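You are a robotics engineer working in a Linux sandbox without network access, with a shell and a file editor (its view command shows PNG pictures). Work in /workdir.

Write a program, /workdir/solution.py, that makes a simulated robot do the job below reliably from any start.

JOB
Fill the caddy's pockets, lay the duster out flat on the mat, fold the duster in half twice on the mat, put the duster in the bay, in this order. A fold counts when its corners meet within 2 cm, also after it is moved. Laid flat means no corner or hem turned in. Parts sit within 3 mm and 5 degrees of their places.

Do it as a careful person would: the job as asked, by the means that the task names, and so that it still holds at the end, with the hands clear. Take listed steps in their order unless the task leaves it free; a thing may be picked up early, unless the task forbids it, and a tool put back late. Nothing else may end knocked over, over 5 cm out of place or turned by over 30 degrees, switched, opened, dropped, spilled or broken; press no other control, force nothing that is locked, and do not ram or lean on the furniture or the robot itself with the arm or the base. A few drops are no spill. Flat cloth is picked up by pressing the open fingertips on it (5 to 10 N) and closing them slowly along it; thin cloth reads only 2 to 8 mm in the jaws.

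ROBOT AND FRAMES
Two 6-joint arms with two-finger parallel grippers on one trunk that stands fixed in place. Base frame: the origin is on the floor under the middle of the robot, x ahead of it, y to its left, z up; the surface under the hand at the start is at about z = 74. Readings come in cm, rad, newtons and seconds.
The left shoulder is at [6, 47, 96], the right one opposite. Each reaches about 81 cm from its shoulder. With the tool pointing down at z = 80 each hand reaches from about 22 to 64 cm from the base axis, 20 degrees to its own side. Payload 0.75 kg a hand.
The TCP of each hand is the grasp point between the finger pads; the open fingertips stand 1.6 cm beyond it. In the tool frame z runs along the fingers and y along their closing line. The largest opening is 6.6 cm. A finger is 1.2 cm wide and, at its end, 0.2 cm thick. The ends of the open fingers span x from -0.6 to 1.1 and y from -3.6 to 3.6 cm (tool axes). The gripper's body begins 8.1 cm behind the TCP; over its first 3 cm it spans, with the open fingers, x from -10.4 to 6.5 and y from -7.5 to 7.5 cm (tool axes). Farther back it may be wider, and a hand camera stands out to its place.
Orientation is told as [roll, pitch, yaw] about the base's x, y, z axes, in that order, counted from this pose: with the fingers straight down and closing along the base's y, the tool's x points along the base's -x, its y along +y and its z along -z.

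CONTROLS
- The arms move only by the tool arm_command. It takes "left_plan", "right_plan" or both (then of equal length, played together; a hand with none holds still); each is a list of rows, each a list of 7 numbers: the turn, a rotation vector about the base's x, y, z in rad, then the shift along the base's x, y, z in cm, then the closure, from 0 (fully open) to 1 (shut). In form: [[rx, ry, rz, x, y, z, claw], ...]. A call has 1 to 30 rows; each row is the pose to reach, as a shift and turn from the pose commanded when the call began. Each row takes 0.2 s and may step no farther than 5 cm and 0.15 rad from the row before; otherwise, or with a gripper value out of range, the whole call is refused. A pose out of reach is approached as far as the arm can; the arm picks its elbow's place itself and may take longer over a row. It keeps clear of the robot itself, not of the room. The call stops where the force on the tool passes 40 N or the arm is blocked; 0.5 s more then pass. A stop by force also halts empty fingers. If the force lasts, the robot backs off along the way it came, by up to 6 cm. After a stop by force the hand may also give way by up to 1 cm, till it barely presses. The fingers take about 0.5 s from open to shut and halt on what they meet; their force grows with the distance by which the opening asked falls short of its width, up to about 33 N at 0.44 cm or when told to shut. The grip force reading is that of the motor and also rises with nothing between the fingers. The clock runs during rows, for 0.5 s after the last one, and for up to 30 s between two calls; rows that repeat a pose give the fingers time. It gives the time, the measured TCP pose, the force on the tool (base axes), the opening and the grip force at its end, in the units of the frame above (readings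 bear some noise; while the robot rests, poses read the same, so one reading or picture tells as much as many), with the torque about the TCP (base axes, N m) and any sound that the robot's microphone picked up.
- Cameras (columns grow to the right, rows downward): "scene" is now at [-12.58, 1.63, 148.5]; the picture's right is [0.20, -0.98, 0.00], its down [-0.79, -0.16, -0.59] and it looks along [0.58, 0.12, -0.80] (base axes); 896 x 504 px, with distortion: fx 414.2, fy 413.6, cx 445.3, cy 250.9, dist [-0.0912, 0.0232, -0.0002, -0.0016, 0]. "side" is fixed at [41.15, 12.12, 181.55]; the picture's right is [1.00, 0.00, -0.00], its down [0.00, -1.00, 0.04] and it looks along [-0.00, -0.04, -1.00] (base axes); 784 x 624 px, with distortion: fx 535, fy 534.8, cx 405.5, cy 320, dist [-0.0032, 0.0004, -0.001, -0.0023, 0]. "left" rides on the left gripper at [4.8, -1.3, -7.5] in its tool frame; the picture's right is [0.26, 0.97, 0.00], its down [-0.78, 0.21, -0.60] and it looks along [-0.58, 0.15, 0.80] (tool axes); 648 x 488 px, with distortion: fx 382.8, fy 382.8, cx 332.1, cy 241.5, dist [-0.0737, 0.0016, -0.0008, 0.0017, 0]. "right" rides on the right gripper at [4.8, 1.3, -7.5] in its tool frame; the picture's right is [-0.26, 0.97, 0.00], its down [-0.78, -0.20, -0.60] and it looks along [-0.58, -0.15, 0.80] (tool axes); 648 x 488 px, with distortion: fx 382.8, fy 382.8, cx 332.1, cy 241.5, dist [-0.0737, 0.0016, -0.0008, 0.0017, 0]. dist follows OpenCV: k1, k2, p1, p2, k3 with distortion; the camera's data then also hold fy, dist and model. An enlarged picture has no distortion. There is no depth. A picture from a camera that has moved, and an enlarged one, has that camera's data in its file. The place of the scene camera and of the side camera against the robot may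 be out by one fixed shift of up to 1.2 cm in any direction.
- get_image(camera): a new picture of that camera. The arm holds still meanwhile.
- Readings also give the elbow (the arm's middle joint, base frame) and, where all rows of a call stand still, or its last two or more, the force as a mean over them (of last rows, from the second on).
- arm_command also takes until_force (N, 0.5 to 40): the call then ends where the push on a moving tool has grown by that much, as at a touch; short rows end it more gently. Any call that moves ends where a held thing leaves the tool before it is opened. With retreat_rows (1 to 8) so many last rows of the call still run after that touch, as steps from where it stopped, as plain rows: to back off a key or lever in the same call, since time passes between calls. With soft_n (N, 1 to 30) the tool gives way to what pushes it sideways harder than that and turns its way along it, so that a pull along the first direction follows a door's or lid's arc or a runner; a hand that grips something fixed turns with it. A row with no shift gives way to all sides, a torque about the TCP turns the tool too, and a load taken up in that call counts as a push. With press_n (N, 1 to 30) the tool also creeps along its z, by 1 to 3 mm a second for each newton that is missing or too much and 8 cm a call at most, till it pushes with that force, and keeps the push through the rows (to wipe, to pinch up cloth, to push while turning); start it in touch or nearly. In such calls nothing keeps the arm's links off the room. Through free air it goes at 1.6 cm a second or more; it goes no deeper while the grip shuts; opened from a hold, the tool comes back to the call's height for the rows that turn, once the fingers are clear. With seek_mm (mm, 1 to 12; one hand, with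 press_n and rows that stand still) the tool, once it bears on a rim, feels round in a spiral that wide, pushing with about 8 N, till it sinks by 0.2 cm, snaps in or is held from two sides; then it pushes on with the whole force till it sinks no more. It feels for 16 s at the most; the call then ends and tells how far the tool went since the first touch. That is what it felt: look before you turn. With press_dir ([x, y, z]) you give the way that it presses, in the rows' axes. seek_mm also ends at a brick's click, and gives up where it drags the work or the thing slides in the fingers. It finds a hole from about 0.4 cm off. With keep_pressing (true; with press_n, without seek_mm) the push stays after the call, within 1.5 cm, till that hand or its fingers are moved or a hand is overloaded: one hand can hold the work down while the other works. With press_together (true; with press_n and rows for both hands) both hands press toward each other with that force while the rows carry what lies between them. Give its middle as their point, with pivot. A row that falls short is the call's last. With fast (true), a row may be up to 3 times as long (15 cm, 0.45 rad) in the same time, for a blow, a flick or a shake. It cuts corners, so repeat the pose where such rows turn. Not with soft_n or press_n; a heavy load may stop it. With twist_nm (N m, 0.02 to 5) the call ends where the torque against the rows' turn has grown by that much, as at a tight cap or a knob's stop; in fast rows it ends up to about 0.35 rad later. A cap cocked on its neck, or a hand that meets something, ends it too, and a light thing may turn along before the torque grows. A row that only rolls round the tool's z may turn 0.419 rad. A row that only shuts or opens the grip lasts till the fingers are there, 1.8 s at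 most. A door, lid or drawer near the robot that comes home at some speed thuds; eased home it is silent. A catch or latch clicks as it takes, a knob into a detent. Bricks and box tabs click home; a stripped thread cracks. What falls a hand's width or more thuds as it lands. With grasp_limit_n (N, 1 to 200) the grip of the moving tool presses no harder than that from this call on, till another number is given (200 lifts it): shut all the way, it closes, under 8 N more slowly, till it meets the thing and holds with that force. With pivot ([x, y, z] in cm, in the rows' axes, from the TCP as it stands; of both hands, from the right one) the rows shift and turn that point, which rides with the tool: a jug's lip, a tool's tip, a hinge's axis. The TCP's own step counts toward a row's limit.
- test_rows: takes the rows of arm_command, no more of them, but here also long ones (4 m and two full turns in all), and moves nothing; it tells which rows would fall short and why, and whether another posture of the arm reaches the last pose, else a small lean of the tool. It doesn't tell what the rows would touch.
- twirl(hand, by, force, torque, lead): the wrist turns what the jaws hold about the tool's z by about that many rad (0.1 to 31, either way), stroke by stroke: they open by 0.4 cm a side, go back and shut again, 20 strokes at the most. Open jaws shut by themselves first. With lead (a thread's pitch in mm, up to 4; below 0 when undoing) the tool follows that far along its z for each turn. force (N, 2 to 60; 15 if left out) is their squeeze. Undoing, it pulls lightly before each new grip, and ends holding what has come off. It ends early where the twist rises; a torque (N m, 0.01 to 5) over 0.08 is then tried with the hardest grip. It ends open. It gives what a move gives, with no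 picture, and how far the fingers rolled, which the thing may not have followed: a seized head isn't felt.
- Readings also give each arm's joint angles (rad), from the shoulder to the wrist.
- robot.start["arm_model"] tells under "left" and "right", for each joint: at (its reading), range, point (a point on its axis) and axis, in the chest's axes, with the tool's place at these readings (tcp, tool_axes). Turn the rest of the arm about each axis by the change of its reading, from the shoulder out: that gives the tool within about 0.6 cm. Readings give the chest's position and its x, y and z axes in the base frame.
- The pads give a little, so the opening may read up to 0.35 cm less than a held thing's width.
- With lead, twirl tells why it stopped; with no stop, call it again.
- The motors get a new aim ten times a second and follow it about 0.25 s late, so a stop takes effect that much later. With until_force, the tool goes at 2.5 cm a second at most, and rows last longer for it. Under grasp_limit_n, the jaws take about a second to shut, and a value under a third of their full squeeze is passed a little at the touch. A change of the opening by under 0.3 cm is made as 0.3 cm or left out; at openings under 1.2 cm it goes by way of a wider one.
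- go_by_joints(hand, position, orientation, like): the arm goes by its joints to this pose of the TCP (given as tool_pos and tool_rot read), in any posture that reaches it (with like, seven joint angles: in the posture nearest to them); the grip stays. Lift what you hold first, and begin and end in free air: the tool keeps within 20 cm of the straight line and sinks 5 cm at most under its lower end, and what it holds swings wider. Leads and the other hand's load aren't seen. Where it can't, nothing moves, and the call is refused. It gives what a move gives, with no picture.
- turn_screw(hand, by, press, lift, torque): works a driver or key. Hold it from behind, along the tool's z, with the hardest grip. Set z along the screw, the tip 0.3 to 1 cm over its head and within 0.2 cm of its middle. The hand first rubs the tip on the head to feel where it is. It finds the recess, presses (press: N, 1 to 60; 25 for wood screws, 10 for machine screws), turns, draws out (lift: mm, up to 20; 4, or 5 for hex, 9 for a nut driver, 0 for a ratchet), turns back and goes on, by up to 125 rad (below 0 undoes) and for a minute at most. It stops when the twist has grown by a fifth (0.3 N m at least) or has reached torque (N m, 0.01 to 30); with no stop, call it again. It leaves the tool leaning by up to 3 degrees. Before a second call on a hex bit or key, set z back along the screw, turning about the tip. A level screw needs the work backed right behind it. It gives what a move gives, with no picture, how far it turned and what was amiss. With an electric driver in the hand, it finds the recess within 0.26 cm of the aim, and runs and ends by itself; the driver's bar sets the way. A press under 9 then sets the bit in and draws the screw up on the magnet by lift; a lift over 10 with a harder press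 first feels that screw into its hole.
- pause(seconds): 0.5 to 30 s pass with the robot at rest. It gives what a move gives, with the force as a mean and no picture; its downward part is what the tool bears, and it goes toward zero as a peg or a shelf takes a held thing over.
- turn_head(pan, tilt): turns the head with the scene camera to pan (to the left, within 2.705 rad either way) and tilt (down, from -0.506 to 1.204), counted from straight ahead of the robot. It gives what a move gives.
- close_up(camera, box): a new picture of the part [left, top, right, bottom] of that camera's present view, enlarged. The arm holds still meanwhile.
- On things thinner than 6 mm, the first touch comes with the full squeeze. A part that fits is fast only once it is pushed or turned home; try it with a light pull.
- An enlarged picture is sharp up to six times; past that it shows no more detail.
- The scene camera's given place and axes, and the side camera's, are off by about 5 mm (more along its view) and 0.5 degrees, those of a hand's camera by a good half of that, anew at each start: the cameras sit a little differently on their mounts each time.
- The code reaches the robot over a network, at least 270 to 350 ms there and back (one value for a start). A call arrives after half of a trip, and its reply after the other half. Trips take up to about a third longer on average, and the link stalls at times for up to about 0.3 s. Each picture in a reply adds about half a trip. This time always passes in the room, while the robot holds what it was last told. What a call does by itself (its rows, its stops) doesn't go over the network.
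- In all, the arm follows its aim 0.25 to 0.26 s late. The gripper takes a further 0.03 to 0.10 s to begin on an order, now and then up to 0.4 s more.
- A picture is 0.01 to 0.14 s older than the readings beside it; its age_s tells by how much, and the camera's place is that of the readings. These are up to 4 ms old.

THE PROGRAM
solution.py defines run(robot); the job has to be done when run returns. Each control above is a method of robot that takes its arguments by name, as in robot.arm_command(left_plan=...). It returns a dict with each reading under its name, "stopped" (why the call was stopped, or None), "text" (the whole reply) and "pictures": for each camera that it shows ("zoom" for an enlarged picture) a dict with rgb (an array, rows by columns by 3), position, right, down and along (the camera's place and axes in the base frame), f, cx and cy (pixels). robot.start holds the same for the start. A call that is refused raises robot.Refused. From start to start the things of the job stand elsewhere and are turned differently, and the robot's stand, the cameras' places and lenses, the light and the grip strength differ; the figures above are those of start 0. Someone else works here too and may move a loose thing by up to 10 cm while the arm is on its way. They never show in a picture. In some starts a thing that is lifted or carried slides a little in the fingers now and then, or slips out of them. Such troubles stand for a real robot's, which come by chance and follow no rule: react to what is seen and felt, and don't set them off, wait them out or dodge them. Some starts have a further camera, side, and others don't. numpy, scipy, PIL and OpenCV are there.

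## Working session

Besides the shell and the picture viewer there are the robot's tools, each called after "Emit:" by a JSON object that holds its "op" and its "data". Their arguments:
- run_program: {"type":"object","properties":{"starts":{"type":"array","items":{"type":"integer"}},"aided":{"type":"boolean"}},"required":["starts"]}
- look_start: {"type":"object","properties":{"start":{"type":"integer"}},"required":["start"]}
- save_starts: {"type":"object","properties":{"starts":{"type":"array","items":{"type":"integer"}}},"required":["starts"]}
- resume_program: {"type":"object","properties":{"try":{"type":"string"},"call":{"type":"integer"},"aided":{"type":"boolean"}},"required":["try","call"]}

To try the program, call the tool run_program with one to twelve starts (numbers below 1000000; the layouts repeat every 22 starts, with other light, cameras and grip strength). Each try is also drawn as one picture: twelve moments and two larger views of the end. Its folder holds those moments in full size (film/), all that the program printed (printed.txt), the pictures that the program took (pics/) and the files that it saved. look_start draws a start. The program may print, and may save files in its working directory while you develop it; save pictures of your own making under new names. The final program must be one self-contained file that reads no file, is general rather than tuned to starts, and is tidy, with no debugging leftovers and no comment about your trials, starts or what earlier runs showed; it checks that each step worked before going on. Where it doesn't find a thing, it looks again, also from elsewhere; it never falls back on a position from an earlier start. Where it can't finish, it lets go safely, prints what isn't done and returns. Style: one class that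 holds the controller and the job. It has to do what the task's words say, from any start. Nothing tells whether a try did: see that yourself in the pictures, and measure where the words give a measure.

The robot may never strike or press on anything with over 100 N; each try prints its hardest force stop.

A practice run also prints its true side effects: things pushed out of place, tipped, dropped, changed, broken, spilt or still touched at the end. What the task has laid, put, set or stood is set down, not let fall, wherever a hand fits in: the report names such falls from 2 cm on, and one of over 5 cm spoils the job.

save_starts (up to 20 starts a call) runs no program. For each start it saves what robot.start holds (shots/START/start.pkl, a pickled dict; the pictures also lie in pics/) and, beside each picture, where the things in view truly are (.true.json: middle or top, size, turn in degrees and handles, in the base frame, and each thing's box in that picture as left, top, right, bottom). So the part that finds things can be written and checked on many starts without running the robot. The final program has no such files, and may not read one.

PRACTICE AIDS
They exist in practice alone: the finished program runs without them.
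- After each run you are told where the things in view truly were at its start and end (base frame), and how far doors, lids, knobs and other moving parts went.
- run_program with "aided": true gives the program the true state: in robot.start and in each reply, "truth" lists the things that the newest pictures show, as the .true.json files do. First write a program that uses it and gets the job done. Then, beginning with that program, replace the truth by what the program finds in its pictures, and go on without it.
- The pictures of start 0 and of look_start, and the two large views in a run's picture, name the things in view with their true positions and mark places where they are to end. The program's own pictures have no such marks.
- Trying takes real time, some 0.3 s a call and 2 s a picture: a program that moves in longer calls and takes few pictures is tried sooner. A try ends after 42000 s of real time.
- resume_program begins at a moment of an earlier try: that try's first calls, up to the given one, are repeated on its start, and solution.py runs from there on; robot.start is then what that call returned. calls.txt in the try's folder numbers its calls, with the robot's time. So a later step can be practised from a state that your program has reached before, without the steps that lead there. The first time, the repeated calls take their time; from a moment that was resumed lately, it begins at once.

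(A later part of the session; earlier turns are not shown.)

View /workdir/v/s.png

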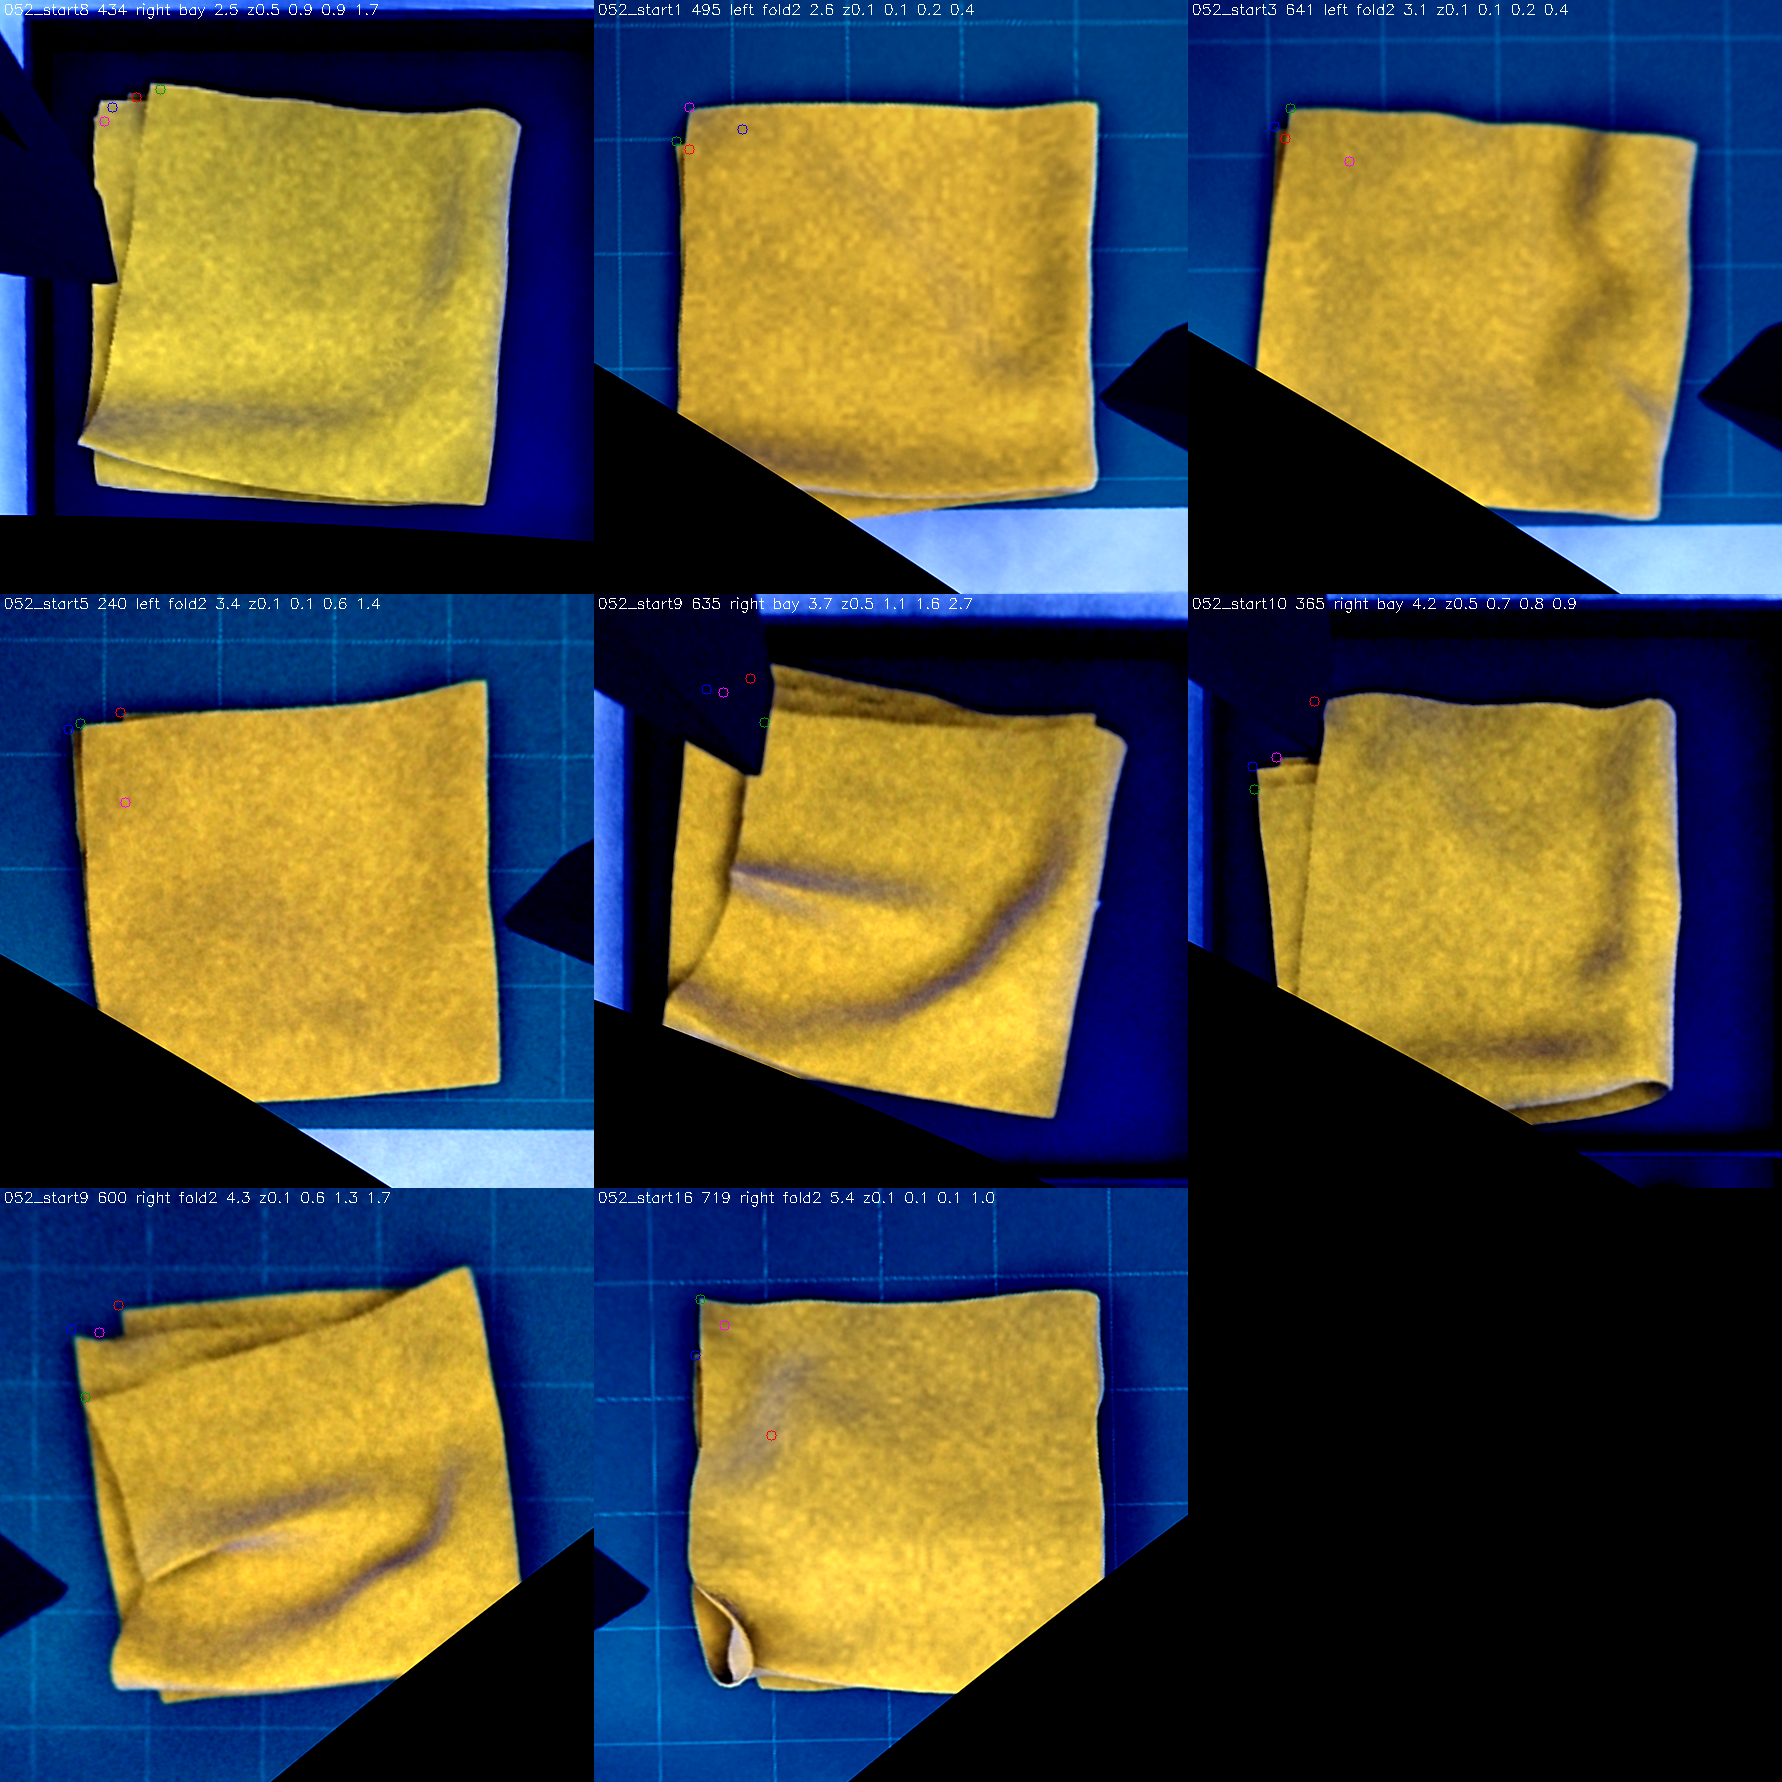

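```bash
cd /workdir; for r in runs/052_start* runs/048_start* runs/050_start*; do grep -H -A6 -E "FOLD2" $r/log.txt | grep -E "FOLD2|up |ERR|MISS" | sed 's/runs\///; s/\/log.txt[:-]/ /' ; done | cut -c1-150 | head -90; sed -n '/def nip/,/def /p' dev/q7.py dev/q6.py; sed -n '/^def body/,/^def /p;/^def reaches/,/^def /p;/^def tool_axes/,/^def /p;/^def tip_offset/,/^def /p;/^def tip_pose/,/^def /p' src/a_geom.py
```

```text
052_start0 [465|p60|t1073|r4187] FOLD2 0.6
052_start0 [470|p60|t1088|r4265]   up l [34.92 15.87 75.52] o=0.42 g=33.1
052_start0 [476|p60|t1101|r4310]   up l [40.81 15.73 76.  ] o=0.37 g=33.6
052_start1 [472|p57|t1070|r4221] FOLD2 0.9
052_start1 [477|p57|t1084|r4286]   up l [33.56 11.45 75.65] o=0.22 g=33.4
052_start1 [483|p57|t1102|r4359]   up l [39.34 11.33 76.01] o=0.34 g=12.1
052_start10 [304|p45|t683|r2204] FOLD2 0.6
052_start10 [311|p45|t712|r2354]   up r [32.42 -9.74 75.29] o=0.34 g=26.0
052_start10 [318|p45|t732|r2484]   up r [38.15 -9.04 75.91] o=0.32 g=25.9
052_start13 [420|p52|t932|r3667] FOLD2 0.9
052_start13 [425|p52|t948|r3741]   up r [31.95 -9.08 75.01] o=0.41 g=27.9
052_start13 [431|p52|t965|r3802]   up r [37.63 -9.03 75.8 ] o=0.31 g=28.1
052_start13 [646|p65|t1446|r6147] FOLD2 0.6
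052_start13 [651|p65|t1461|r6249]   up r [32.2  -9.08 75.21] o=0.41 g=28.0
052_start13 [657|p65|t1474|r6339]   up r [38.03 -9.05 75.64] o=0.34 g=28.3
052_start16 [318|p52|t733|r2433] FOLD2 0.9
052_start16 [323|p52|t753|r2531]   up r [33.18 -4.52 75.31] o=0.25 g=33.5
052_start16 [329|p52|t765|r2590]   up r [38.84 -5.   75.84] o=0.21 g=33.6
052_start16 [401|p58|t929|r3383] FOLD2 0.6
052_start16 [407|p58|t945|r3454]   up r [32.97 -3.76 75.79] o=0.29 g=32.8
052_start16 [413|p58|t957|r3505]   up r [38.33 -4.13 75.1 ] o=0.32 g=33.6
052_start16 [696|p81|t1590|r6657] FOLD2 0.9
052_start16 [701|p81|t1610|r6752]   up r [32.93 -3.74 75.55] o=0.38 g=32.7
052_start16 [707|p81|t1623|r6811]   up r [38.46 -3.34 75.66] o=0.32 g=33.1
052_start3 [615|p68|t1426|r5446] FOLD2 0.6
052_start3 [620|p68|t1446|r5533]   up l [34.41 12.31 75.58] o=0.32 g=27.3
052_start3 [629|p68|t1503|r5877]   up l [40.3  12.05 75.55] o=0.42 g=5.2
052_start5 [216|p49|t470|r1216] FOLD2 0.9
052_start5 [221|p49|t484|r1266]   up l [34.38 12.2  75.18] o=0.43 g=29.7
052_start5 [228|p49|t504|r1349]   up l [40.53 11.75 75.72] o=0.32 g=30.0
052_start6 [267|p45|t583|r1700] FOLD2 0.6
052_start6 [273|p45|t605|r1857]   up l [33.03  6.48 75.47] o=0.28 g=30.9
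052_start6 [280|p45|t625|r1944]   up l [38.91  6.19 75.86] o=0.31 g=30.2
052_start6 [350|p51|t783|r2673] FOLD2 0.9
052_start6 [355|p51|t803|r2761]   up l [32.92  6.86 75.46] o=0.25 g=30.5
052_start6 [362|p51|t822|r2837]   up l [38.73  6.45 75.65] o=0.31 g=29.8
052_start6 [524|p63|t1180|r4490] FOLD2 0.6
052_start6 [529|p63|t1200|r4607]   up l [32.43  6.27 75.16] o=0.4 g=12.0
052_start6 [535|p63|t1217|r4675]   up l [37.58  6.62 75.42] o=0.31 g=29.7
052_start6 [606|p69|t1383|r5480] FOLD2 0.9
052_start6 [611|p69|t1404|r5593]   up l [32.96  5.96 75.12] o=0.34 g=30.0
052_start6 [617|p69|t1417|r5664]   up l [38.67  6.25 75.57] o=0.31 g=30.1
052_start6 [672|p74|t1548|r6436] FOLD2 0.6
052_start6 [678|p74|t1565|r6539]   up l [31.94  5.8  76.08] o=0.28 g=30.1
052_start6 [684|p74|t1578|r6599]   up l [38.17  6.59 75.72] o=0.31 g=30.0
052_start8 [373|p50|t867|r3194] FOLD2 0.6
052_start8 [379|p50|t883|r3272]   up l [32.92  6.71 75.93] o=0.38 g=32.8
052_start8 [386|p50|t902|r3376]   up l [38.64  6.8  75.73] o=0.34 g=32.8
052_start9 [242|p44|t502|r1407] FOLD2 0.9
052_start9 [247|p44|t516|r1456]   up r [31.74 -4.21 75.06] o=0.23 g=31.1
052_start9 [253|p44|t534|r1520]   up r [37.65 -4.29 75.69] o=0.27 g=32.2
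052_start9 [383|p53|t821|r2953] FOLD2 0.6
052_start9 [388|p53|t836|r3028]   up r [31.82 -3.98 74.93] o=0.21 g=31.5
052_start9 [394|p53|t848|r3092]   up r [37.46 -3.73 75.53] o=0.36 g=22.0
052_start9 [577|p69|t1253|r5059] FOLD2 0.9
052_start9 [582|p69|t1272|r5136]   up r [32.28 -3.79 75.1 ] o=0.32 g=32.2
052_start9 [588|p69|t1288|r5219]   up r [37.87 -3.97 75.53] o=0.36 g=31.8
052_start9 [774|p92|t1671|r7064] FOLD2 0.6
052_start9 [780|p92|t1692|r7169]   up r [33.02 -3.91 75.03] o=0.25 g=31.6
052_start9 [786|p92|t1709|r7273]   up r [38.6  -4.14 75.55] o=0.29 g=31.6
048_start10 [130|p16|t329|r1488] FOLD2 c l
048_start10 [135|p16|t344|r1563]   up r [34.12 -8.44 75.15] o=0.42 g=25.9
048_start10 [139|p18|t352|r1590] ERR ridge [-0.3  0.2  0. ] [-0.4  0.  -0.1] top 3.7
048_start10 [145|p19|t366|r1635]   up r [40.03 -8.78 75.6 ] o=0.37 g=26.0
048_start11 [237|p37|t536|r2696] FOLD2 a h
048_start11 [242|p37|t551|r2770]   up r [34.28 -7.65 75.09] o=0.26 g=32.8
048_start11 [246|p39|t559|r2796] ERR ridge [-1.69 -1.51 -0.8 ] [-1.59 -1.31  0.  ] top 3.8
048_start11 [252|p40|t581|r2884]   up r [40.66 -7.68 76.11] o=0.29 g=32.8
048_start13 [134|p24|t296|r1220] FOLD2 b h
048_start13 [139|p24|t311|r1283]   up r [34.98 -9.03 75.07] o=0.43 g=27.1
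048_start13 [143|p26|t318|r1306] ERR ridge [-0.2 -0.1 -0.1] [-1.3  -0.51 -0.4 ] top 3.7
048_start13 [149|p27|t331|r1347]   up r [40.84 -9.25 75.75] o=0.31 g=28.0
048_start14 [117|p21|t253|r1139] FOLD2 c h
048_start14 [122|p21|t270|r1220]   up r [35.27  0.82 74.78] o=0.42 g=32.9
048_start14 [127|p23|t280|r1248] ERR ridge [-0.6 -0.4 -0.2] [-1. -0.  0.] top 3.7
048_start14 [133|p24|t293|r1299]   up r [41.23  0.97 75.88] o=0.53 g=33.0
048_start14 [228|p42|t512|r2504] FOLD2 a l
048_start14 [233|p42|t528|r2571]   up r [34.18  0.62 75.02] o=0.42 g=32.9
048_start14 [237|p44|t536|r2608] ERR ridge [-1.3  0.9  0. ] [ 0.1  1.1 -0.3] top 3.7
048_start14 [243|p45|t550|r2669]   up r [40.13 -0.25 75.73] o=1.05 g=32.3
048_start15 [140|p18|t325|r1598] FOLD2 c h
048_start15 [145|p18|t344|r1702]   up l [32.    7.29 75.61] o=0.3 g=22.0
048_start15 [149|p20|t351|r1728] ERR ridge [-3.9   0.26  0.  ] [-0.53  2.69 -0.4 ] top 3.5
048_start15 [156|p21|t376|r1853]   up l [38.64  7.6  76.11] o=0.36 g=21.9
048_start16 [87|p12|t205|r994] FOLD2 a l
048_start16 [94|p12|t234|r1158]   up r [34.4 -3.3 75.1] o=0.4 g=32.6
048_start16 [98|p14|t242|r1184] ERR ridge [ 0.  -0.2 -0.2] [-0.89 -0.42 -0.1 ] top 3.9
048_start16 [104|p15|t256|r1241]   up r [40.25 -3.52 75.42] o=0.32 g=32.8
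048_start16 [212|p30|t501|r2576] FOLD2 b h
048_start16 [217|p30|t515|r2634]   up r [35.11 -3.07 75.39] o=0.4 g=32.7
    def nip(s,h,spot,yaw,gap=6.5,force=3,slide=0.,roll=0.,floor=0.,tag='nip'):
        pose=s.stance(h,at_height(spot,floor+.4),yaw,gap=gap,roll=roll); s.come_down({h:pose},gap,6.)
        g=s.goal(h)[0]; v=level(across(toward(yaw))); rows=lambda W:[(g+slide*v*(1-w/gap),None,w) for w in W]
        s.travel({h:rows([gap]*4+list(np.arange(gap-.65,1.6,-.65))+[1.3,.55,0.])},press_n=force,press_dir=[0,0,-1])
        if s.opening(h)>.7: s.note('  reshut',s.opening(h)); s.move(h,gap=0.,rest=2)
        s.look(h,tag+' shut',spot); s.take_up([h]); s.look(h,tag+' up',spot); return pose
    def hang_lay(s,h,end,yaw=0.,floor=0.,roll=.6,tag='',wall=0.):
def tool_axes(yaw, lean=0.0, roll=0.0):
    """A tool that faces yaw and closes across it, with its fingers leaning forward and rolled to the left."""
    return about_z(yaw) @ turn([roll, 0, 0]) @ about_y(np.pi - lean)


# ---------------------------------------------------------------- kinematics

def arm_shape(model, chest, side):
def reaches(arm, place, axes, spare=1.2, twist=1.9):
    """Whether the arm takes this pose clear of its limits and of a straight wrist."""
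    place = place - arm.errors[6:9]
    if norm(place - arm.hand * axes[:, 2] - arm.shoulder) > arm.upper + arm.fore - spare:
        return False
    q = inverse(arm, place, axes) - arm.errors[:6]
    inside = np.all(q > arm.limits[:, 0] + 0.12) and np.all(q < arm.limits[:, 1] - [0.12, 0.06, 0.12, 0.12, 0.12, 0.12])
    return bool(inside and q[4] > 0.25 and abs(q[3]) < twist)


def rows_between(arms, starts, ends, stride, twist, least):
def body(place, axes, gap):
    return place + hull_of(gap) @ axes.T


def tip_offset(axes):
def tip_offset(axes):
    """From the TCP to the point midway between the fingertips' lowest edges."""
    return axes @ (TIP + [0.6 * np.clip(-axes[2, 0] / 0.2, -1, 1), 0, 0])


def tip_pose(spot, axes):
def tip_pose(spot, axes):
    return spot - tip_offset(axes), axes


# ---------------------------------------------------------------- cameras

def view_of(picture):
```

```bash
cd /workdir; python3 dev/sel.py 4 052_start13:duster:434:436 052_start16:duster:332:334 052_start6:duster:283:285 052_start6:duster:365:367 052_start6:duster:538:540 052_start6:duster:620:622 052_start6:duster:687:689 052_start9:duster:256:258; grep -h -E "SCOOP|ERR (scoop|bay|after|fold2|turned max [0-9]\.)" runs/095_start*/log.txt | cut -c1-150
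```

```text
[557|p74|t1305|r4657] ERR fold2 max 5.8 top 3.2 [ 4.5  -0.36  0.2 ] [ 4.25 -3.76  0.  ] [ 4.45 -3.66  0.2 ]
[314|p52|t742|r2749] ERR fold2 max 5.5 top 2.7 [2.59 1.02 0.2 ] [3.79 0.93 0.5 ] [-0.23  4.6   0.  ]
[527|p66|t1243|r4468] ERR fold2 max 3.1 top 2.7 [3.  0.9 0. ] [ 1.2 -1.1  0. ] [1.2 0.3 0.5]
[533|p67|t1259|r4519] ERR turned max 3.0 top 2.7 [0.9 2.9 0. ] [1.6 0.4 0. ] [0.4 1.1 0.5]
[539|p68|t1276|r4571] ERR turned max 3.1 top 2.7 [-1.   2.9  0. ] [1.1 1.2 0. ] [-0.3  1.2  0.5]
[549|p69|t1304|r4677] SCOOP False
[550|p70|t1304|r4679] ERR scoop max 3.0 top 2.5 [-0.8  2.9  0. ] [1.1 1.3 0. ] [-0.2  0.9  0.5]
[551|p71|t1304|r4681] ERR after scoop max 3.0 top 2.5 [-0.8  2.9  0. ] [1.1 1.3 0. ] [-0.2  0.9  0.5]
[560|p72|t1330|r4781] SCOOP False
[561|p73|t1330|r4783] ERR scoop max 3.1 top 2.5 [-0.7  3.   0. ] [1.1 1.4 0. ] [0.3 0.4 0.4]
[562|p74|t1330|r4785] ERR after scoop max 3.1 top 2.5 [-0.7  3.   0. ] [1.1 1.4 0. ] [0.3 0.4 0.4]
[571|p75|t1353|r4855] SCOOP False
[572|p76|t1353|r4857] ERR scoop max 3.1 top 2.4 [-0.6  3.   0. ] [1.  1.5 0. ] [0.4 0.3 0.3]
[573|p77|t1353|r4858] ERR after scoop max 3.1 top 2.4 [-0.6  3.   0. ] [1.  1.5 0. ] [0.4 0.3 0.3]
[583|p78|t1383|r5005] SCOOP False
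[584|p79|t1383|r5006] ERR scoop max 3.3 top 2.6 [-0.5  3.1  0. ] [1.1 1.6 0. ] [0.6 0.  0.2]
[585|p80|t1383|r5008] ERR after scoop max 3.3 top 2.6 [-0.5  3.1  0. ] [1.1 1.6 0. ] [0.6 0.  0.2]
[247|p49|t563|r1653] ERR fold2 max 4.5 top 3.8 [1.2  0.31 0.2 ] [ 3.68  2.53 -0.1 ] [ 3.59  1.73 -0.1 ]
[484|p68|t1165|r4054] ERR fold2 max 3.3 top 2.9 [2.2  0.31 0.  ] [1.89 2.71 0.2 ] [1.49 2.6  0.4 ]
[490|p69|t1181|r4128] ERR turned max 3.3 top 2.6 [0.89 2.   0.  ] [-1.21  3.1   0.2 ] [-1.31  2.9   0.5 ]
[496|p70|t1197|r4198] ERR turned max 3.3 top 2.6 [-0.61  2.    0.  ] [-2.9   1.49  0.2 ] [-2.9   1.29  0.4 ]
[502|p71|t1211|r4272] SCOOP True
[503|p72|t1211|r4275] ERR scoop max 3.0 top 3.0 [-0.51  2.1   0.  ] [-2.8   0.89  0.3 ] [-2.8   0.69  0.5 ]
[514|p73|t1235|r4360] ERR bay max 4.1 top 2.6 [-0.61  1.9   0.  ] [-2.9  -0.41  0.3 ] [-2.2  -1.81  0.5 ]
[244|p48|t562|r1800] ERR fold2 max 5.5 top 3.4 [3.89 0.65 0.  ] [1.58 1.82 0.3 ] [-1.5  -0.12  0.9 ]
```

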